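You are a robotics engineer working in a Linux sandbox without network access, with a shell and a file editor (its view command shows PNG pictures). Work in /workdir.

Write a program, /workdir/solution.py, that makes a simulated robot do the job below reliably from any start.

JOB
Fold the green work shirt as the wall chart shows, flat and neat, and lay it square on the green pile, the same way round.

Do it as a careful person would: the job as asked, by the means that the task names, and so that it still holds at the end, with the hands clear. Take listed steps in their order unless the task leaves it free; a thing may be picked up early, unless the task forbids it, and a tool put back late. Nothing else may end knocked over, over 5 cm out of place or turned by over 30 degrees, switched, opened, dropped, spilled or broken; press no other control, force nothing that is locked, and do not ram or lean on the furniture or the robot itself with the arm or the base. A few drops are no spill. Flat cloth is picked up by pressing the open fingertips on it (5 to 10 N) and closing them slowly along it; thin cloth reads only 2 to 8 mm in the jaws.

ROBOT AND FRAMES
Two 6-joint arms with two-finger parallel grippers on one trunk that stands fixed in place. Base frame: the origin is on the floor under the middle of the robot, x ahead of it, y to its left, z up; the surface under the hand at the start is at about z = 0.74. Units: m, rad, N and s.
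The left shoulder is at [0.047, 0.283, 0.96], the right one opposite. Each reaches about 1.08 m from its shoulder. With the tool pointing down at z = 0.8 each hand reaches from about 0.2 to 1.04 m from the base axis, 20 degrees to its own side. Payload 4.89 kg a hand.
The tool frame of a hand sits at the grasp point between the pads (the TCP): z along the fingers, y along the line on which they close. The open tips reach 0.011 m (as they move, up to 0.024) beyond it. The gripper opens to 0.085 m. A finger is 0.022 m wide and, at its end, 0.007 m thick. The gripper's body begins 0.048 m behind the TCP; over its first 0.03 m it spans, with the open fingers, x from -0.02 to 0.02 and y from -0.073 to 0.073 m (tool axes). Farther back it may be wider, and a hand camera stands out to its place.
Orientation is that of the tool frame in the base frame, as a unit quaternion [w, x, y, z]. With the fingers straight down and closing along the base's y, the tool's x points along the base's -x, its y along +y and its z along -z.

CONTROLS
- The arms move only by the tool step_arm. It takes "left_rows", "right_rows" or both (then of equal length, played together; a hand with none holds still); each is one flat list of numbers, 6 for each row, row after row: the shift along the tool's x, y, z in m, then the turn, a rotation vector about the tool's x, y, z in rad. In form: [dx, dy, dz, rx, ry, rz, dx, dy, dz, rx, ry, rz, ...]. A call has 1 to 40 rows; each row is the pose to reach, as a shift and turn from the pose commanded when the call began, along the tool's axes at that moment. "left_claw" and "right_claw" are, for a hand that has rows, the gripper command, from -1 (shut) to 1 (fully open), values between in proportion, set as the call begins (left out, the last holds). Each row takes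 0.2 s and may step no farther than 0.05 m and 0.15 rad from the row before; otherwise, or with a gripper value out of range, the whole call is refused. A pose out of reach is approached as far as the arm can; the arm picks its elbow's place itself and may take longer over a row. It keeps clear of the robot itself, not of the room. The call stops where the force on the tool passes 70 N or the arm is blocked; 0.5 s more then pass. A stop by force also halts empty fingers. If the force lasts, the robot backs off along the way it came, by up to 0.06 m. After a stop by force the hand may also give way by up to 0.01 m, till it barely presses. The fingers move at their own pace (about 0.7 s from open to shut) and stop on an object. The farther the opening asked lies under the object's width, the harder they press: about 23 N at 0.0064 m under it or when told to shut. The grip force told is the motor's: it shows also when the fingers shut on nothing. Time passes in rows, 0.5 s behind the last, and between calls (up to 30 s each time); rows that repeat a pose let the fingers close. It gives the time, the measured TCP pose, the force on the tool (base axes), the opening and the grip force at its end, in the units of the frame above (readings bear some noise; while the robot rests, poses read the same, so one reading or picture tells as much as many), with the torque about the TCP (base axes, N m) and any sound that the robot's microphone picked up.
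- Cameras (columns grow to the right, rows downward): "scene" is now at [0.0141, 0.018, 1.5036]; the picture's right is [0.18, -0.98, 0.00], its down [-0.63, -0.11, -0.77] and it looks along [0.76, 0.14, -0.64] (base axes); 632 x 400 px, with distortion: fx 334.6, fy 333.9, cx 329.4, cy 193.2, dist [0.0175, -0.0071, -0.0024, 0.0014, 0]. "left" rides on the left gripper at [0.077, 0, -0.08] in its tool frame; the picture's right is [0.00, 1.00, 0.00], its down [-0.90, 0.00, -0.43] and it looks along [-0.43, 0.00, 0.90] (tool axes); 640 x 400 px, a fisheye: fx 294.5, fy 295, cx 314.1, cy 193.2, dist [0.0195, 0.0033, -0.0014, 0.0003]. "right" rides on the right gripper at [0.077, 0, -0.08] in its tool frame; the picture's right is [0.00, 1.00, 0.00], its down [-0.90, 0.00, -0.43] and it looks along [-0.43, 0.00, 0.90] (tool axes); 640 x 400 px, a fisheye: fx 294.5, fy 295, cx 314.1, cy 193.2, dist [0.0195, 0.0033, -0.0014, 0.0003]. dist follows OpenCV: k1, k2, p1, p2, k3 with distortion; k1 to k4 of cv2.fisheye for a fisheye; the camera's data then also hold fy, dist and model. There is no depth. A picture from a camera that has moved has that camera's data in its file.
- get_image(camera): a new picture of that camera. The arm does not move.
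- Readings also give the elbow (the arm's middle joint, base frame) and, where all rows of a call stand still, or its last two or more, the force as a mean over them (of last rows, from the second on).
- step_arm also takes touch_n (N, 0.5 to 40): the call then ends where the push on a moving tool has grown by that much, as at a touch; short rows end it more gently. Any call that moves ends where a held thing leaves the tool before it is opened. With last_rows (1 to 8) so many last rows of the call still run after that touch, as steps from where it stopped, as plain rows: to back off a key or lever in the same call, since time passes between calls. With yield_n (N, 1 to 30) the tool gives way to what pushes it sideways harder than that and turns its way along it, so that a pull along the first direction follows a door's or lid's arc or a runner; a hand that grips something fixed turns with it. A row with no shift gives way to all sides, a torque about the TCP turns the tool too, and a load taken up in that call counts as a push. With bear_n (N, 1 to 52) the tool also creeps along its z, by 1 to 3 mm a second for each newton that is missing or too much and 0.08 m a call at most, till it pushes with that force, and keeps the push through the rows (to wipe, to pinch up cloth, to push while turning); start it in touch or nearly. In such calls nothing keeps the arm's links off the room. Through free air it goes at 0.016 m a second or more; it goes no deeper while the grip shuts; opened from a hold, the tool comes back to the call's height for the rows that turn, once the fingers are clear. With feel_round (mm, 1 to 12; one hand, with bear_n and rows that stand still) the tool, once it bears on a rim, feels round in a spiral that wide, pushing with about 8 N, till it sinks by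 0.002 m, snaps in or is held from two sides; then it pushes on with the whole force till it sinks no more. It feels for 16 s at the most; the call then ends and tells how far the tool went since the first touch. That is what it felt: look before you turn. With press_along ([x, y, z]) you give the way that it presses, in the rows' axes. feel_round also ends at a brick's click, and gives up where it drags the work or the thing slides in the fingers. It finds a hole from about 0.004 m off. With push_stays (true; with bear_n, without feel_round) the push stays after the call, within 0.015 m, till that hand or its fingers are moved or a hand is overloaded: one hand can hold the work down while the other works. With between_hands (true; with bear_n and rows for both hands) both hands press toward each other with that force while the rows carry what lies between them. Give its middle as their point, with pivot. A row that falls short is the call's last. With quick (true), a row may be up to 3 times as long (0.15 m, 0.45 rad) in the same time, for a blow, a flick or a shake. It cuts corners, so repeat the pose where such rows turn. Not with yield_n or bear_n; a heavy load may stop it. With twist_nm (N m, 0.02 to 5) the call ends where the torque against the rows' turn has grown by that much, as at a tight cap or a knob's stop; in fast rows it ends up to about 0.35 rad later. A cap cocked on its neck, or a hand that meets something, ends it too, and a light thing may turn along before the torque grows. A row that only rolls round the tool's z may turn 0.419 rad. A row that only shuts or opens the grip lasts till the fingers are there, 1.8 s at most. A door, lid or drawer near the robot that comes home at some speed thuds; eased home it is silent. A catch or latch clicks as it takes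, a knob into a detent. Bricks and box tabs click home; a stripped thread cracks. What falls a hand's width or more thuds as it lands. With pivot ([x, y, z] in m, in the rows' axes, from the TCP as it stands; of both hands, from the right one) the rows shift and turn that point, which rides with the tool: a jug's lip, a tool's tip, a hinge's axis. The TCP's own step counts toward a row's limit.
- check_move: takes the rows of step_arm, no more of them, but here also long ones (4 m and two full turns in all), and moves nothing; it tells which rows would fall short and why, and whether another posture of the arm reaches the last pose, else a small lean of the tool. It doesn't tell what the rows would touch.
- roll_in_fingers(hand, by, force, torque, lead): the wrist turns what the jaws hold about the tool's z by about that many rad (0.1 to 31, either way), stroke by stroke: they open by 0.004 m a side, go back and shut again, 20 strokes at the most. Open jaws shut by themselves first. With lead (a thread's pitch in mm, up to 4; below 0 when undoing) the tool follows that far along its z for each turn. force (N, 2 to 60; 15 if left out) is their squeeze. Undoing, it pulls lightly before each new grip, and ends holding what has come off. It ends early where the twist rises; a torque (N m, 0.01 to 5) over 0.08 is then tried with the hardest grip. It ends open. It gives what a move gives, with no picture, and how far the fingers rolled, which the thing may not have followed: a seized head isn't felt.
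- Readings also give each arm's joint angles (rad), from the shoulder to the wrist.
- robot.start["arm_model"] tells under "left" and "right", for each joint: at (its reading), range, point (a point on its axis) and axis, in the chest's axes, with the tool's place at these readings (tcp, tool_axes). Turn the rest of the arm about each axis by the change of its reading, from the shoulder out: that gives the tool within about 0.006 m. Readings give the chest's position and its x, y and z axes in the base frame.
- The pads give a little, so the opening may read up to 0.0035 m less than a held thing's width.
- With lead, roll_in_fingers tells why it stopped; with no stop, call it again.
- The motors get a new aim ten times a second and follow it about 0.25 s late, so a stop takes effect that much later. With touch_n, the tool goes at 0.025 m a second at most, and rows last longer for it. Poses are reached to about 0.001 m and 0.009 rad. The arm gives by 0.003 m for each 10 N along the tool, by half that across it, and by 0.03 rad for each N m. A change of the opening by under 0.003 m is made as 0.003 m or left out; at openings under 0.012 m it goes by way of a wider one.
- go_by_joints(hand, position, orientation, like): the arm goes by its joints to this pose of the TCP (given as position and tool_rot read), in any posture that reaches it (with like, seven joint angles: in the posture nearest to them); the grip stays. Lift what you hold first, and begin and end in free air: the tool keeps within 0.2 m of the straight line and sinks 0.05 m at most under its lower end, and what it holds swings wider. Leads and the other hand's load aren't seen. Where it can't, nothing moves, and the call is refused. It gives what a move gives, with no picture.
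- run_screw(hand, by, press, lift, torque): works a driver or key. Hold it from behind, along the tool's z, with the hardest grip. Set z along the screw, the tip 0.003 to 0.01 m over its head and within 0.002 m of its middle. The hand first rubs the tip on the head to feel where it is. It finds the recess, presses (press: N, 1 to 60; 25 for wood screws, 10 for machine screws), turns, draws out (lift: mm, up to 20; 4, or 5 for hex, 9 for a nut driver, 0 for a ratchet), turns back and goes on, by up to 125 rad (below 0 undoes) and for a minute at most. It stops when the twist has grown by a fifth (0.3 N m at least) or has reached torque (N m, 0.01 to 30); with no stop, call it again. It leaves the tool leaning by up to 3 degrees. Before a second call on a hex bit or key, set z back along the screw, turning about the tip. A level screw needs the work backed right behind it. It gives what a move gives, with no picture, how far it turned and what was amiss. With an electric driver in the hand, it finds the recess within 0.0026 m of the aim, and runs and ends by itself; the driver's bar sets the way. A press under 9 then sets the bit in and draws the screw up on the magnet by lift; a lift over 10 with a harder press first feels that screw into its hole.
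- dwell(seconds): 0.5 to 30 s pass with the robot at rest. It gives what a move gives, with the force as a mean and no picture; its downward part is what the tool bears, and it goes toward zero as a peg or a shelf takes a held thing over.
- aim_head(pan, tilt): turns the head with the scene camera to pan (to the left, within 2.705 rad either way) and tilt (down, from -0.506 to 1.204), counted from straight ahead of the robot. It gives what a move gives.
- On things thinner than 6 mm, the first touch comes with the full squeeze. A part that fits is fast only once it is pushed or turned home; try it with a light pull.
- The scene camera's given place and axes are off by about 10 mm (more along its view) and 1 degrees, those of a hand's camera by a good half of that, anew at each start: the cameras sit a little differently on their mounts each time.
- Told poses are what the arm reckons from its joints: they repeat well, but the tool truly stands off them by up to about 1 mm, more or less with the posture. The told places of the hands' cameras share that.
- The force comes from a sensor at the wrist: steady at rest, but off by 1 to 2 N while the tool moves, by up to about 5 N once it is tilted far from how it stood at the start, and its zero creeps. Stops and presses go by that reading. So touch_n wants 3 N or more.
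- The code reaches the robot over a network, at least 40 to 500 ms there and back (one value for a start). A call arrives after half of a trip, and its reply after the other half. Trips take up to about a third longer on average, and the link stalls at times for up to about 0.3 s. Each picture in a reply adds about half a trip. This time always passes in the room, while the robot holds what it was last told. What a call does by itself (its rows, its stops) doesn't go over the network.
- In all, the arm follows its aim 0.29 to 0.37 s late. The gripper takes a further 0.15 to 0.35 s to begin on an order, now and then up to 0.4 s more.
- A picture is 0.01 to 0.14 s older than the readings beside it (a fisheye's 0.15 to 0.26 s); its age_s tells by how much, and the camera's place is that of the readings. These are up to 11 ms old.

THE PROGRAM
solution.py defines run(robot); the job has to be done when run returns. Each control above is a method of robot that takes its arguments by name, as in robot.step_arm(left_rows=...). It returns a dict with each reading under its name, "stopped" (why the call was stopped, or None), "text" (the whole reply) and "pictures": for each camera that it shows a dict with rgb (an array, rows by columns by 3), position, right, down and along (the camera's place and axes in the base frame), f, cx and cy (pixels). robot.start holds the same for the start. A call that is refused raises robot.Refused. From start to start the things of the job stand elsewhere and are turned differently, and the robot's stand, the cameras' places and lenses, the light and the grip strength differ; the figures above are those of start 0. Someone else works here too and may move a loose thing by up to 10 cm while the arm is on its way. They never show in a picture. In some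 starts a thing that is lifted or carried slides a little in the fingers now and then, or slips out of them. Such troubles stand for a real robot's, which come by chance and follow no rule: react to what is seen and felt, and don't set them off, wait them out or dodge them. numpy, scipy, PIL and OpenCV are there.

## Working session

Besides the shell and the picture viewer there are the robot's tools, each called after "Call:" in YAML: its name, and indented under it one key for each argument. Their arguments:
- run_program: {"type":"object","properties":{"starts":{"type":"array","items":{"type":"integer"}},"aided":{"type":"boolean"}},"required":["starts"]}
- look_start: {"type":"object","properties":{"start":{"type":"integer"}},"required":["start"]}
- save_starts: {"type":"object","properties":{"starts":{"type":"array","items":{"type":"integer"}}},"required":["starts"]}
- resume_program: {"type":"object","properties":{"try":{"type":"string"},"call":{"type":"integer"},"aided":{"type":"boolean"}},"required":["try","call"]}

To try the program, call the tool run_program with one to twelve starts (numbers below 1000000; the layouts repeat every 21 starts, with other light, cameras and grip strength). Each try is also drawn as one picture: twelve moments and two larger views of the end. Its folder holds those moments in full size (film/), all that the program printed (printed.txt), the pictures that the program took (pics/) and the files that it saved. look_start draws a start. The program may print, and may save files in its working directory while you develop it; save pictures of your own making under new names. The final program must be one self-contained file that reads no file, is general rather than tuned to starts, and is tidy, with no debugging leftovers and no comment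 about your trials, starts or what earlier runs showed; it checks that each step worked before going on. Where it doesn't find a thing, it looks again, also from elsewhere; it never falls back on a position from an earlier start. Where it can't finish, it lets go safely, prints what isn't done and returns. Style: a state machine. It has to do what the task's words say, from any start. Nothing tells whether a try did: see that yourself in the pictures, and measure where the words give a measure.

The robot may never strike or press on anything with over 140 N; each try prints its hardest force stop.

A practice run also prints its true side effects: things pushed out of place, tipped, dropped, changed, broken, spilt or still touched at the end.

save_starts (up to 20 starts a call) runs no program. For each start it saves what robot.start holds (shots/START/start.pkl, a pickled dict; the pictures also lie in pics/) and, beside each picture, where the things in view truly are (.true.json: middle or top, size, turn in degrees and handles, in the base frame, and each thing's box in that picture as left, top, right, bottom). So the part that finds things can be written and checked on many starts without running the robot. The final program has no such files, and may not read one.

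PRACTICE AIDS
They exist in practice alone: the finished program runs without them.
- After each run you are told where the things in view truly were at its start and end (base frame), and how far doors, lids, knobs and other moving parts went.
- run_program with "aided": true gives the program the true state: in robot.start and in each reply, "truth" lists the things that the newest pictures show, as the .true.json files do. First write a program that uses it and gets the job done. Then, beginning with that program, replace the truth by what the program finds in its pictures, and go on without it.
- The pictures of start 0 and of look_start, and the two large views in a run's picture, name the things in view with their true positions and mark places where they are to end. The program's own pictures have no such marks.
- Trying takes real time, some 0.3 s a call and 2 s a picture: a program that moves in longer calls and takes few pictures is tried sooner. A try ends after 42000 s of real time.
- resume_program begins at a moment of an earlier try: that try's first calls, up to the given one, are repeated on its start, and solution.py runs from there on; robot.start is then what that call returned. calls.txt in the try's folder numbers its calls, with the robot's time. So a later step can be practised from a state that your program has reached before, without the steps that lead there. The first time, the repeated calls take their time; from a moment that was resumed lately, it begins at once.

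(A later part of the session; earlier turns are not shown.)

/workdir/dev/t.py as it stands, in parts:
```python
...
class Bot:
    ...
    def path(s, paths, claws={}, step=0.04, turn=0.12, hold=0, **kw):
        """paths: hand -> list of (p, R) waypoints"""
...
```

Call:
run_program:
  starts: [3,15,13]
  aided: true

```text
start 3: the program ran to its end; ended at 61 s after 29 calls; force stops 0; side effects: work tee is still touched; picture: runs/004_start3/film.png
truly, at the start (base frame, m): green work shirt middle [0.698, -0.039, 0.781], its own corners (two of the hem, then the upper outer ends) [[0.567, 0.018, 0.742], [0.7, -0.021, 0.741], [0.605, -0.107, 0.743], [0.637, 0.046, 0.741]], the middle of its top edge [0.837, -0.061, 0.749], 13% lying open; folded green shirt middle [0.585, -0.416, 0.769], turned -100.0 degrees; red clamp middle [0.55, 0.405, 0.749], turned -90.0 degrees; folded green shirt middle [0.601, -0.414, 0.749], turned -102.0 degrees; brass bushing middle [0.43, 0.405, 0.75], turned -90.0 degrees; nylon wheel middle [0.61, 0.475, 0.75], turned -90.0 degrees; black pulley middle [0.485, 0.475, 0.749], turned -90.0 degrees; bracket middle [0.37, 0.475, 0.749], turned -90.0 degrees
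truly, at the end (base frame, m): green work shirt middle [0.602, 0.313, 0.767], its own corners (two of the hem, then the upper outer ends) [[0.653, 0.215, 0.768], [0.521, 0.263, 0.79], [0.784, 0.332, 0.77], [0.584, 0.295, 0.741]], the middle of its top edge [0.754, 0.256, 0.741], 21% lying open; red clamp middle [0.55, 0.405, 0.749], turned -90.0 degrees; folded green shirt middle [0.585, -0.416, 0.769], turned -100.0 degrees; blue box left front ear middle [0.379, 0.606, 0.741], turned to -0.0 degrees (shut 90.0, open 0.0); folded green shirt middle [0.601, -0.414, 0.749], turned -102.0 degrees; blue box front wall middle [0.495, 0.607, 0.741], turned to -0.0 degrees (shut 90.0, open 0.0); blue box right front ear middle [0.611, 0.606, 0.741], turned to -0.0 degrees (shut 90.0, open 0.0); blue box left side middle [0.379, 0.718, 0.741], turned to 0.0 degrees (shut 90.0, open 0.0)
truly, parts that move: blue box inner wall turns from 90 (shut) to 0 (open) degrees: -0 at the start, -0 to -0 on the way, -0 at the end; blue box wall top turns from 90 (shut) to 0 (open) degrees: -0 at the start, -0 to -0 on the way, -0 at the end; blue box front wall turns from 90 (shut) to 0 (open) degrees: -0 at the start, -0 to -0 on the way, -0 at the end; blue box right front ear turns from 90 (shut) to 0 (open) degrees: -0 at the start, -0 to -0 on the way, -0 at the end; blue box left front ear turns from 90 (shut) to 0 (open) degrees: -0 at the start, -0 to -0 on the way, -0 at the end; blue box left side turns from 90 (shut) to 0 (open) degrees: 0 at the start, 0 to 0 on the way, 0 at the end
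2205, 0.771] F[0.4, 0.7, 7.3] w0.0036 ff24.6 
   right [0.5795, -0.1193, 1.0266] F[-1.1, 0.5, 0.1] w0.0 ff20.4
    {'name': 'green work shirt', 'centre': [0.662, 0.07, 0.769], 'corners': [[0.517, 0.189, 0.758], [0.583, -0.071, 0.742], [0.815, -0.046, 0.743], [0.661, 0.242, 0.741]], 'top_z': 0.867, 'own_corners': [[0.583, -0.071, 0.742], [0.587, 0.079, 0.806], [0.788, -0.044, 0.742], [0.675, -0.014, 0.764]], 'lies_open': 0.2, 'neck': [0.643, -0.022, 0.765]}
spread t=54.0 wall=1225 None 
   left [0.6829, 0.2932, 1.3569] F[-1.4, -0.1, -1.3] w0.0032 ff24.9 
   right [0.6803, -0.1924, 1.3595] F[-0.4, -0.2, 0.1] w0.0 ff20.3
    {'name': 'green work shirt', 'centre': [0.7, 0.288, 1.033], 'corners': [[0.598, 0.33, 0.778], [0.664, 0.2, 0.962], [0.803, 0.273, 0.932], [0.668, 0.373, 0.818]], 'top_z': 1.356, 'own_corners': [[0.687, 0.226, 0.947], [0.748, 0.245, 1.199], [0.794, 0.299, 0.919], [0.624, 0.301, 0.743]], 'lies_open': 0.08, 'neck': [0.729, 0.237, 0.824]}
spread t=54.0 wall=1236 None 
   left [0.6829, 0.2932, 1.3569] F[-1.4, -0.1, -1.3] w0.0032 ff24.9 
   right [0.6803, -0.1924, 1.3595] F[-0.4, -0.2, 0.1] w0.0 ff20.3
    {'name': 'green work shirt', 'centre': [0.707, 0.295, 1.033], 'corners': [[0.647, 0.389, 0.775], [0.653, 0.219, 0.975], [0.815, 0.256, 0.937], [0.806, 0.32, 0.925]], 'top_z': 1.356, 'own_corners': [[0.693, 0.234, 0.945], [0.749, 0.245, 1.2], [0.812, 0.282, 0.923], [0.633, 0.307, 0.741]], 'lies_open': 0.08, 'neck': [0.744, 0.252, 0.824]}
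lay t=58.8 wall=1357 None 
   left [0.3621, 0.2923, 0.8383] F[1.2, 0.8, 0.0] w0.0032 ff24.4 
   right [0.3599, -0.1914, 0.8404] F[0.4, 0.1, -0.1] w0.0 ff20.3
    {'name': 'green work shirt', 'centre': [0.603, 0.313, 0.767], 'corners': [[0.35, 0.302, 0.813], [0.36, 0.277, 0.787], [0.797, 0.224, 0.766], [0.74, 0.418, 0.766]], 'top_z': 0.838, 'own_corners': [[0.654, 0.215, 0.768], [0.522, 0.263, 0.791], [0.785, 0.332, 0.771], [0.584, 0.295, 0.741]], 'lies_open': 0.21, 'neck': [0.754, 0.256, 0.741]}
lay t=60.3 wall=1407 None 
   left [0.3618, 0.2923, 0.8382] F[1.3, 0.6, 0.4] w0.0032 ff24.5 
   right [0.3601, -0.1914, 0.8406] F[0.8, 0.3, 0.2] w0.0 ff20.2
    {'name': 'green work shirt', 'centre': [0.602, 0.313, 0.767], 'corners': [[0.35, 0.302, 0.813], [0.36, 0.277, 0.787], [0.796, 0.224, 0.766], [0.739, 0.418, 0.766]], 'top_z': 0.837, 'own_corners': [[0.653, 0.215, 0.768], [0.521, 0.263, 0.79], [0.784, 0.332, 0.77], [0.583, 0.295, 0.741]], 'lies_open': 0.21, 'neck': [0.754, 0.256, 0.741]}
CLOCK 1798421943.2863202

start 15: the program ran to its end; ended at 44 s after 22 calls; force stops 0; side effects: work tee is still touched; picture: runs/004_start15/film.png
truly, at the start (base frame, m): green work shirt middle [0.67, -0.039, 0.781], its own corners (two of the hem, then the upper outer ends) [[0.533, 0.003, 0.742], [0.67, -0.02, 0.741], [0.585, -0.117, 0.743], [0.599, 0.039, 0.741]], the middle of its top edge [0.81, -0.046, 0.749], 13% lying open; folded green shirt middle [0.667, -0.446, 0.769], turned -94.0 degrees; folded green shirt middle [0.684, -0.448, 0.749], turned -96.0 degrees; red clamp middle [0.55, 0.405, 0.749], turned -90.0 degrees; brass bushing middle [0.43, 0.405, 0.75], turned -90.0 degrees; black pulley middle [0.485, 0.475, 0.749],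 turned -90.0 degrees; nylon wheel middle [0.61, 0.475, 0.75], turned -90.0 degrees; bracket middle [0.37, 0.475, 0.749], turned -90.0 degrees
truly, at the end (base frame, m): green work shirt middle [0.406, 0.088, 0.774], its own corners (two of the hem, then the upper outer ends) [[0.345, 0.357, 0.823], [0.426, -0.003, 0.785], [0.362, -0.253, 0.796], [0.388, 0.278, 0.797]], the middle of its top edge [0.396, -0.007, 0.745], 24% lying open; bracket middle [0.37, 0.475, 0.749], turned -90.0 degrees; red clamp middle [0.55, 0.405, 0.749], turned -90.0 degrees; nylon wheel middle [0.61, 0.475, 0.75], turned -90.0 degrees; folded green shirt middle [0.667, -0.446, 0.769], turned -94.0 degrees; folded green shirt middle [0.684, -0.448, 0.749], turned -96.0 degrees; blue box left side middle [0.379, 0.718, 0.741], turned to 0.0 degrees (shut 90.0, open 0.0); blue box middle [0.495, 0.718, 0.741], turned 0.0 degrees
truly, parts that move: blue box inner wall turns from 90 (shut) to 0 (open) degrees: -0 at the start, -0 to -0 on the way, -0 at the end; blue box wall top turns from 90 (shut) to 0 (open) degrees: -0 at the start, -0 to -0 on the way, -0 at the end; blue box front wall turns from 90 (shut) to 0 (open) degrees: -0 at the start, -0 to -0 on the way, -0 at the end; blue box right front ear turns from 90 (shut) to 0 (open) degrees: -0 at the start, -0 to -0 on the way, -0 at the end; blue box left side turns from 90 (shut) to 0 (open) degrees: 0 at the start, 0 to 0 on the way, 0 at the end
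.3] w0.004 ff29.0 
   right [0.6, -0.0436, 0.7674] F[-1.2, 1.0, 6.9] w0.0068 ff5.3
    {'name': 'green work shirt', 'centre': [0.605, 0.162, 0.894], 'corners': [[0.514, 0.199, 0.84], [0.511, -0.036, 0.745], [0.613, -0.066, 0.745], [0.641, 0.271, 1.047]], 'top_z': 1.168, 'own_corners': [[0.581, 0.214, 1.132], [0.588, 0.126, 0.766], [0.593, -0.038, 0.74], [0.594, 0.164, 1.063]], 'lies_open': 0.15, 'neck': [0.601, 0.176, 0.759]}
spread t=37.3 wall=796 None 
   left [0.6798, 0.3567, 1.36] F[-0.5, -0.6, -0.5] w0.0036 ff29.1 
   right [0.6764, -0.2553, 1.358] F[-0.6, 1.3, -1.1] w0.0064 ff4.5
    {'name': 'green work shirt', 'centre': [0.708, 0.089, 1.278], 'corners': [[0.661, -0.257, 1.334], [0.708, -0.252, 1.34], [0.722, 0.372, 1.342], [0.671, 0.355, 1.346]], 'top_z': 1.366, 'own_corners': [[0.675, 0.357, 1.337], [0.729, -0.004, 1.272], [0.693, -0.252, 1.32], [0.698, 0.271, 1.333]], 'lies_open': 0.17, 'neck': [0.694, -0.009, 1.253]}
spread t=37.3 wall=808 None 
   left [0.6798, 0.3567, 1.36] F[-0.5, -0.6, -0.5] w0.0036 ff29.1 
   right [0.6764, -0.2553, 1.358] F[-0.6, 1.3, -1.1] w0.0064 ff4.5
    {'name': 'green work shirt', 'centre': [0.707, 0.089, 1.278], 'corners': [[0.661, -0.257, 1.334], [0.708, -0.252, 1.34], [0.722, 0.372, 1.342], [0.671, 0.355, 1.346]], 'top_z': 1.366, 'own_corners': [[0.675, 0.357, 1.336], [0.728, -0.004, 1.272], [0.693, -0.252, 1.32], [0.698, 0.271, 1.333]], 'lies_open': 0.17, 'neck': [0.692, -0.009, 1.253]}
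lay t=42.1 wall=1005 None 
   left [0.3603, 0.3565, 0.8407] F[0.4, -0.9, 0.3] w0.0036 ff28.7 
   right [0.3612, -0.2568, 0.8394] F[0.7, 1.1, -0.9] w0.0064 ff4.2
    {'name': 'green work shirt', 'centre': [0.406, 0.088, 0.773], 'corners': [[0.341, -0.266, 0.818], [0.38, -0.259, 0.819], [0.401, 0.374, 0.789], [0.345, 0.358, 0.822]], 'top_z': 0.838, 'own_corners': [[0.345, 0.358, 0.822], [0.426, -0.003, 0.785], [0.362, -0.253, 0.796], [0.388, 0.278, 0.797]], 'lies_open': 0.24, 'neck': [0.396, -0.007, 0.745]}
lay t=43.7 wall=1066 None 
   left [0.3605, 0.3565, 0.8408] F[0.5, -1.1, 0.2] w0.0036 ff28.6 
   right [0.3615, -0.2568, 0.8395] F[0.8, 1.4, -0.7] w0.0064 ff4.6
    {'name': 'green work shirt', 'centre': [0.406, 0.088, 0.774], 'corners': [[0.341, -0.266, 0.818], [0.381, -0.259, 0.819], [0.401, 0.374, 0.789], [0.354, 0.366, 0.8]], 'top_z': 0.838, 'own_corners': [[0.345, 0.357, 0.823], [0.426, -0.003, 0.785], [0.362, -0.253, 0.796], [0.388, 0.278, 0.797]], 'lies_open': 0.24, 'neck': [0.396, -0.007, 0.745]}
CLOCK 1798421601.9617732

start 13: the program ran to its end; ended at 45 s after 22 calls; force stops 0; side effects: work tee is still touched; picture: runs/004_start13/film.png
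truly, at the start (base frame, m): green work shirt middle [0.682, 0.033, 0.781], its own corners (two of the hem, then the upper outer ends) [[0.54, 0.018, 0.742], [0.675, 0.049, 0.741], [0.635, -0.073, 0.743], [0.587, 0.077, 0.741]], the middle of its top edge [0.814, 0.081, 0.749], 13% lying open; red clamp middle [0.55, 0.405, 0.749], turned -90.0 degrees; folded green shirt middle [0.559, -0.472, 0.769], turned -83.0 degrees; folded green shirt middle [0.574, -0.459, 0.749], turned -85.0 degrees; brass bushing middle [0.43, 0.405, 0.75], turned -90.0 degrees; nylon wheel middle [0.61, 0.475, 0.75], turned -90.0 degrees; black pulley middle [0.485, 0.475, 0.749], turned -90.0 degrees
truly, at the end (base frame, m): green work shirt middle [0.436, 0.146, 0.764], its own corners (two of the hem, then the upper outer ends) [[0.679, -0.076, 0.742], [0.335, -0.213, 0.803], [0.567, 0.229, 0.742], [0.565, 0.371, 0.767]], the middle of its top edge [0.369, 0.355, 0.772], 43% lying open; bracket middle [0.37, 0.475, 0.749], turned -90.0 degrees; blue box left front ear middle [0.379, 0.606, 0.741], turned to -0.0 degrees (shut 90.0, open 0.0); folded green shirt middle [0.559, -0.472, 0.769], turned -83.0 degrees; folded green shirt middle [0.574, -0.459, 0.749], turned -85.0 degrees; blue box left side middle [0.379, 0.718, 0.741], turned to 0.0 degrees (shut 90.0, open 0.0); blue box middle [0.495, 0.718, 0.741], turned 0.0 degrees
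truly, parts that move: blue box inner wall turns from 90 (shut) to 0 (open) degrees: -0 at the start, -0 to -0 on the way, -0 at the end; blue box left front ear turns from 90 (shut) to 0 (open) degrees: -0 at the start, -0 to -0 on the way, -0 at the end; blue box wall top turns from 90 (shut) to 0 (open) degrees: -0 at the start, -0 to -0 on the way, -0 at the end; blue box front wall turns from 90 (shut) to 0 (open) degrees: -0 at the start, -0 to -0 on the way, -0 at the end; blue box right front ear turns from 90 (shut) to 0 (open) degrees: -0 at the start, -0 to -0 on the way, -0 at the end; blue box left side turns from 90 (shut) to 0 (open) degrees: 0 at the start, 0 to 0 on the way, 0 at the end
.0047 ff43.5 
   right [0.5058, -0.1175, 0.768] F[-0.4, -0.3, 7.6] w0.006 ff5.4
    {'name': 'green work shirt', 'centre': [0.562, 0.136, 0.83], 'corners': [[0.467, -0.102, 0.75], [0.614, -0.102, 0.75], [0.658, 0.255, 0.917], [0.503, 0.24, 0.759]], 'top_z': 1.053, 'own_corners': [[0.585, -0.099, 0.746], [0.507, -0.129, 0.741], [0.596, 0.136, 0.745], [0.563, 0.226, 0.741]], 'lies_open': 0.2, 'neck': [0.599, 0.242, 0.95]}
spread t=38.5 wall=918 None 
   left [0.6809, 0.3063, 1.3592] F[-2.4, -0.5, -3.0] w0.0047 ff43.0 
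   right [0.6792, -0.2059, 1.3578] F[-1.4, 0.9, -1.0] w0.0035 ff44.1
    {'name': 'green work shirt', 'centre': [0.676, 0.139, 1.194], 'corners': [[0.599, 0.354, 1.004], [0.681, -0.218, 1.316], [0.726, -0.203, 1.319], [0.724, 0.368, 1.175]], 'top_z': 1.359, 'own_corners': [[0.674, -0.107, 0.946], [0.673, -0.208, 1.313], [0.678, 0.207, 1.043], [0.62, 0.366, 1.017]], 'lies_open': 0.14, 'neck': [0.683, 0.334, 1.253]}
spread t=38.5 wall=923 None 
   left [0.6809, 0.3063, 1.3592] F[-2.4, -0.5, -3.0] w0.0047 ff43.0 
   right [0.6792, -0.2059, 1.3578] F[-1.4, 0.9, -1.0] w0.0035 ff44.1
    {'name': 'green work shirt', 'centre': [0.677, 0.139, 1.194], 'corners': [[0.608, 0.357, 1.011], [0.681, -0.218, 1.316], [0.726, -0.203, 1.319], [0.725, 0.37, 1.176]], 'top_z': 1.359, 'own_corners': [[0.686, -0.105, 0.945], [0.672, -0.209, 1.313], [0.681, 0.208, 1.043], [0.622, 0.364, 1.016]], 'lies_open': 0.13, 'neck': [0.683, 0.335, 1.253]}
lay t=42.9 wall=1081 None 
   left [0.3609, 0.3065, 0.8402] F[1.3, -0.4, -0.2] w0.0047 ff43.5 
   right [0.3583, -0.2073, 0.8414] F[0.4, 0.9, 0.6] w0.0035 ff43.9
    {'name': 'green work shirt', 'centre': [0.436, 0.146, 0.764], 'corners': [[0.334, 0.344, 0.784], [0.344, -0.223, 0.803], [0.679, -0.076, 0.742], [0.579, 0.37, 0.744]], 'top_z': 0.841, 'own_corners': [[0.679, -0.076, 0.742], [0.335, -0.213, 0.803], [0.567, 0.229, 0.742], [0.566, 0.372, 0.767]], 'lies_open': 0.43, 'neck': [0.369, 0.355, 0.772]}
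lay t=44.3 wall=1130 None 
   left [0.3607, 0.3065, 0.8401] F[1.2, -0.3, 0.1] w0.0047 ff43.8 
   right [0.3584, -0.2073, 0.8415] F[0.7, 0.6, 0.2] w0.0035 ff44.0
    {'name': 'green work shirt', 'centre': [0.436, 0.146, 0.764], 'corners': [[0.334, 0.344, 0.784], [0.344, -0.223, 0.803], [0.679, -0.076, 0.742], [0.579, 0.37, 0.744]], 'top_z': 0.841, 'own_corners': [[0.679, -0.076, 0.742], [0.335, -0.213, 0.803], [0.567, 0.229, 0.742], [0.565, 0.371, 0.767]], 'lies_open': 0.43, 'neck': [0.369, 0.355, 0.772]}
CLOCK 1798421666.62548
```

```bash
cd /workdir; cat > dev/short.py <<'EOF'
import sys,re
L=open(sys.argv[1]).read().split('\n')
for l in L:
    if l.startswith('    {'):
        if len(sys.argv)>2:
            d=eval(l.strip()); print('      T',d['own_corners'],d['neck'],d['lies_open'])
    elif l.startswith('   '): print(' |',l.strip().replace(', ',','),end='')
    else: print('\n'+l.replace('None',''),end='')
EOF
for s in 3 15 13; do python3 dev/short.py runs/004_start$s/printed.txt | grep -vE "^(hang|seen|lay |spread)"| cut -c1-170; done; ls runs/004_start3/pics/*.png runs/004_start15/pics/*.png | tr '\n' ' '
cat > dev/mont.py <<'EOF'
import sys,glob,cv2,numpy as np,os
def mont(files,out,cols=3,w=632):
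    ims=[]
    for f in files:
        im=cv2.resize(cv2.imread(f),(w,w*400//632),interpolation=cv2.INTER_AREA if w<632 else cv2.INTER_CUBIC)
        if 'left' in os.path.basename(f) or 'right' in os.path.basename(f): im=im[::-1,::-1].copy()
        cv2.putText(im,'/'.join([f.split('/')[-3],f.split('/')[-1][:-4]]),(3,14),0,.5,(0,255,255),1); ims.append(im)
    while len(ims)%cols: ims.append(ims[0]*0)
    cv2.imwrite(out,np.vstack([np.hstack(ims[i:i+cols]) for i in range(0,len(ims),cols)]))
if __name__=='__main__':
    mont(sys.argv[4:],sys.argv[1],int(sys.argv[2]),int(sys.argv[3]))
EOF
python3 dev/mont.py pics/a.png 3 600 $(ls runs/004_start15/pics/*.png | grep -v 000_)
python3 dev/mont.py pics/b.png 3 600 $(ls runs/004_start13/pics/*.png | grep -v 000_)
python3 dev/mont.py pics/c.png 3 600 $(ls runs/004_start3/pics/*.png | grep -v 000_)
```

```text
CLOCK 1798420536.2374344
variant 0
shut t=11.3 wall=198   | left [0.6983,-0.039,0.8551] F[0.4,0.1,1.1] w0.0072 ff12.7 | right [0.5498,-0.2796,1.0502] F[0.1,0.1,0.5] w0.0852 ff0.1
lifted t=15.1 wall=301   | left [0.5813,-0.0814,1.6597] F[-4.4,0.3,-2.1] w0.0064 ff11.2 | right [0.5498,-0.2796,1.0501] F[0.1,0.2,0.3] w0.0852 ff0.1
L 0.5307
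laid t=19.9 wall=428   | left [0.5794,0.2183,1.0103] F[-1.9,-0.7,0.0] w0.0064 ff10.6 | right [0.5498,-0.2795,1.0502] F[0.0,0.1,0.2] w0.0852 ff0.1
tip [ 0.63675  -0.062125] [0.53857382 0.84257833]
at t=23.6 wall=512   | left [0.5794,0.2182,1.0099] F[-1.3,-0.1,-1.0] w0.0064 ff10.5 | right [0.6489,-0.0443,0.7722] F[0.5,0.0,0.2] w0.0452 ff0.1
bear t=25.2 wall=543   | left [0.5793,0.2182,1.01] F[-1.5,-0.2,-0.8] w0.0064 ff10.3 | right [0.6491,-0.0443,0.7669] F[-0.4,0.3,1.7] w0.0452 ff0.1
shut t=31.2 wall=678   | left [0.5792,0.2182,1.01] F[-1.4,0.1,-0.9] w0.0064 ff10.4 | right [0.6494,-0.0444,0.7677] F[0.8,0.1,7.0] w0.0048 ff5.8
let go t=35.2 wall=796   | left [0.5801,0.1703,0.9805] F[0.0,0.7,0.7] w0.0556 ff0.1 | right [0.6493,-0.0442,0.7677] F[0.2,-0.8,7.5] w0.0048 ff4.8
lifted t=37.8 wall=871 stopped in row 9 (right hand): the held thing left the tool; the commanded pose is now the measured one  | left [0.551,0.3798,1.0497] F[-0.3,0.4,0.
L 0.5462
laid t=41.5 wall=923   | left [0.5511,0.3797,1.0498] F[0.0,0.5,1.1] w0.0556 ff0.1 | right [0.5797,-0.1195,1.0266] F[-0.4,1.2,0.2] w0.0 ff19.9
tip [0.63771429 0.24264286] [ 0.12218988 -0.99250674]
at t=45.8 wall=957   | left [0.6405,0.2207,0.7727] F[0.4,-0.2,1.9] w0.0449 ff0.5 | right [0.5797,-0.1193,1.0265] F[-1.5,0.4,0.0] w0.0 ff19.5
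bear t=47.3 wall=1018   | left [0.6408,0.2208,0.77] F[0.0,0.1,3.3] w0.0449 ff0.6 | right [0.5796,-0.1193,1.0266] F[-1.0,0.2,0.3] w0.0 ff19.8
shut t=49.7 wall=1099   | left [0.6411,0.2205,0.771] F[0.4,0.7,7.3] w0.0036 ff24.6 | right [0.5795,-0.1193,1.0266] F[-1.1,0.5,0.1] w0.0 ff20.4
CLOCK 1798421943.2863202

CLOCK 1798420536.212493
variant 1
at t=7.6 wall=26   | left [0.5486,-0.0014,0.7717] F[0.0,-0.4,0.5] w0.0452 ff0.0 | right [0.5499,-0.2799,1.0496] F[0.1,-0.2,-0.4] w0.0852 ff0.0
bear t=9.1 wall=72   | left [0.5484,-0.0016,0.7657] F[0.8,-0.2,2.7] w0.0456 ff0.5 | right [0.5497,-0.2799,1.0497] F[-0.3,0.0,-0.6] w0.0852 ff0.2
shut t=11.7 wall=161   | left [0.549,-0.0017,0.7673] F[-0.5,0.1,8.4] w0.0044 ff28.9 | right [0.5496,-0.2798,1.0498] F[-0.2,-0.1,-0.3] w0.0852 ff0.1
lifted t=16.0 wall=284   | left [0.5833,-0.0764,1.6573] F[-2.5,0.6,0.2] w0.004 ff28.9 | right [0.5498,-0.2799,1.0497] F[0.3,0.3,-0.6] w0.0852 ff0.0
L 0.6743
laid t=20.2 wall=383   | left [0.5805,0.2202,1.1549] F[-1.0,0.5,-0.5] w0.004 ff28.7 | right [0.5498,-0.2798,1.0497] F[0.3,0.4,-0.6] w0.0852 ff0.0
tip [ 0.6045 -0.065 ] [-0.21669099  0.97624025]
at t=25.0 wall=492   | left [0.5807,0.22,1.1546] F[-1.4,0.9,-0.2] w0.004 ff28.8 | right [0.5996,-0.0435,0.773] F[0.7,0.1,-0.3] w0.0452 ff0.0
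bear t=26.6 wall=520   | left [0.5805,0.22,1.1547] F[-1.7,0.5,-0.3] w0.004 ff28.6 | right [0.5998,-0.0432,0.7654] F[0.2,-0.3,3.9] w0.0452 ff0.2
shut t=32.6 wall=662   | left [0.5804,0.22,1.1548] F[-1.7,0.8,-0.3] w0.004 ff29.0 | right [0.6,-0.0436,0.7674] F[-1.2,1.0,6.9] w0.0068 ff5.3
CLOCK 1798421601.9617732

CLOCK 1798420536.2437537
variant 2
at t=7.2 wall=33   | left [0.8006,0.0757,0.7726] F[0.9,0.4,2.0] w0.0452 ff0.9 | right [0.5503,-0.2801,1.0495] F[0.4,-0.2,0.1] w0.0853 ff0.1
bear t=8.6 wall=79   | left [0.801,0.0755,0.7697] F[0.9,1.3,4.1] w0.0455 ff0.6 | right [0.5502,-0.2801,1.0496] F[0.3,-0.4,0.3] w0.0853 ff0.0
shut t=14.4 wall=284   | left [0.8011,0.0755,0.7702] F[1.8,1.9,6.7] w0.0067 ff16.4 | right [0.5501,-0.28,1.0496] F[0.3,-0.5,0.1] w0.0853 ff0.1
lifted t=19.3 wall=427   | left [0.5833,-0.0777,1.6584] F[-4.2,0.0,-2.6] w0.0047 ff44.1 | right [0.5503,-0.2801,1.0495] F[0.7,0.1,0.1] w0.0853 ff0.1
L 0.5744
laid t=23.6 wall=523   | left [0.581,0.221,1.0553] F[-3.2,-0.8,-2.6] w0.0047 ff43.9 | right [0.5503,-0.28,1.0496] F[0.5,0.2,0.5] w0.0853 ff0.1
tip [ 0.504  -0.1399] [0.05970295 0.99821619]
at t=27.4 wall=603   | left [0.581,0.2209,1.0552] F[-3.2,-0.2,-2.9] w0.0047 ff43.7 | right [0.5058,-0.1175,0.7721] F[0.4,-0.5,0.5] w0.0452 ff0.0
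bear t=28.8 wall=631   | left [0.581,0.2209,1.0552] F[-3.3,-0.4,-2.9] w0.0047 ff43.5 | right [0.5056,-0.1177,0.7663] F[0.5,0.1,2.0] w0.0452 ff0.0
shut t=34.6 wall=783   | left [0.5809,0.2209,1.0553] F[-3.2,-0.2,-3.2] w0.0047 ff43.5 | right [0.5058,-0.1175,0.768] F[-0.4,-0.3,7.6] w0.006 ff5.4
CLOCK 1798421666.62548
runs/004_start15/pics/000_left.png runs/004_start15/pics/000_right.png runs/004_start15/pics/000_scene.png runs/004_start15/pics/005_left.png runs/004_start15/pics/010_left.png runs/004_start15/pics/012_scene.png runs/004_start15/pics/014_scene.png runs/004_start15/pics/015_right.png runs/004_start15/pics/021_right.png runs/004_start15/pics/023_scene.png runs/004_start15/pics/027_scene.png runs/004_start3/pics/000_left.png runs/004_start3/pics/000_right.png runs/004_start3/pics/000_scene.png runs/004_start3/pics/008_scene.png runs/004_start3/pics/010_scene.png runs/004_start3/pics/011_right.png runs/004_start3/pics/016_right.png runs/004_start3/pics/021_scene.png runs/004_start3/pics/023_scene.png runs/004_start3/pics/024_left.png runs/004_start3/pics/029_left.png runs/004_start3/pics/032_scene.png runs/004_start3/pics/036_scene.png 
```

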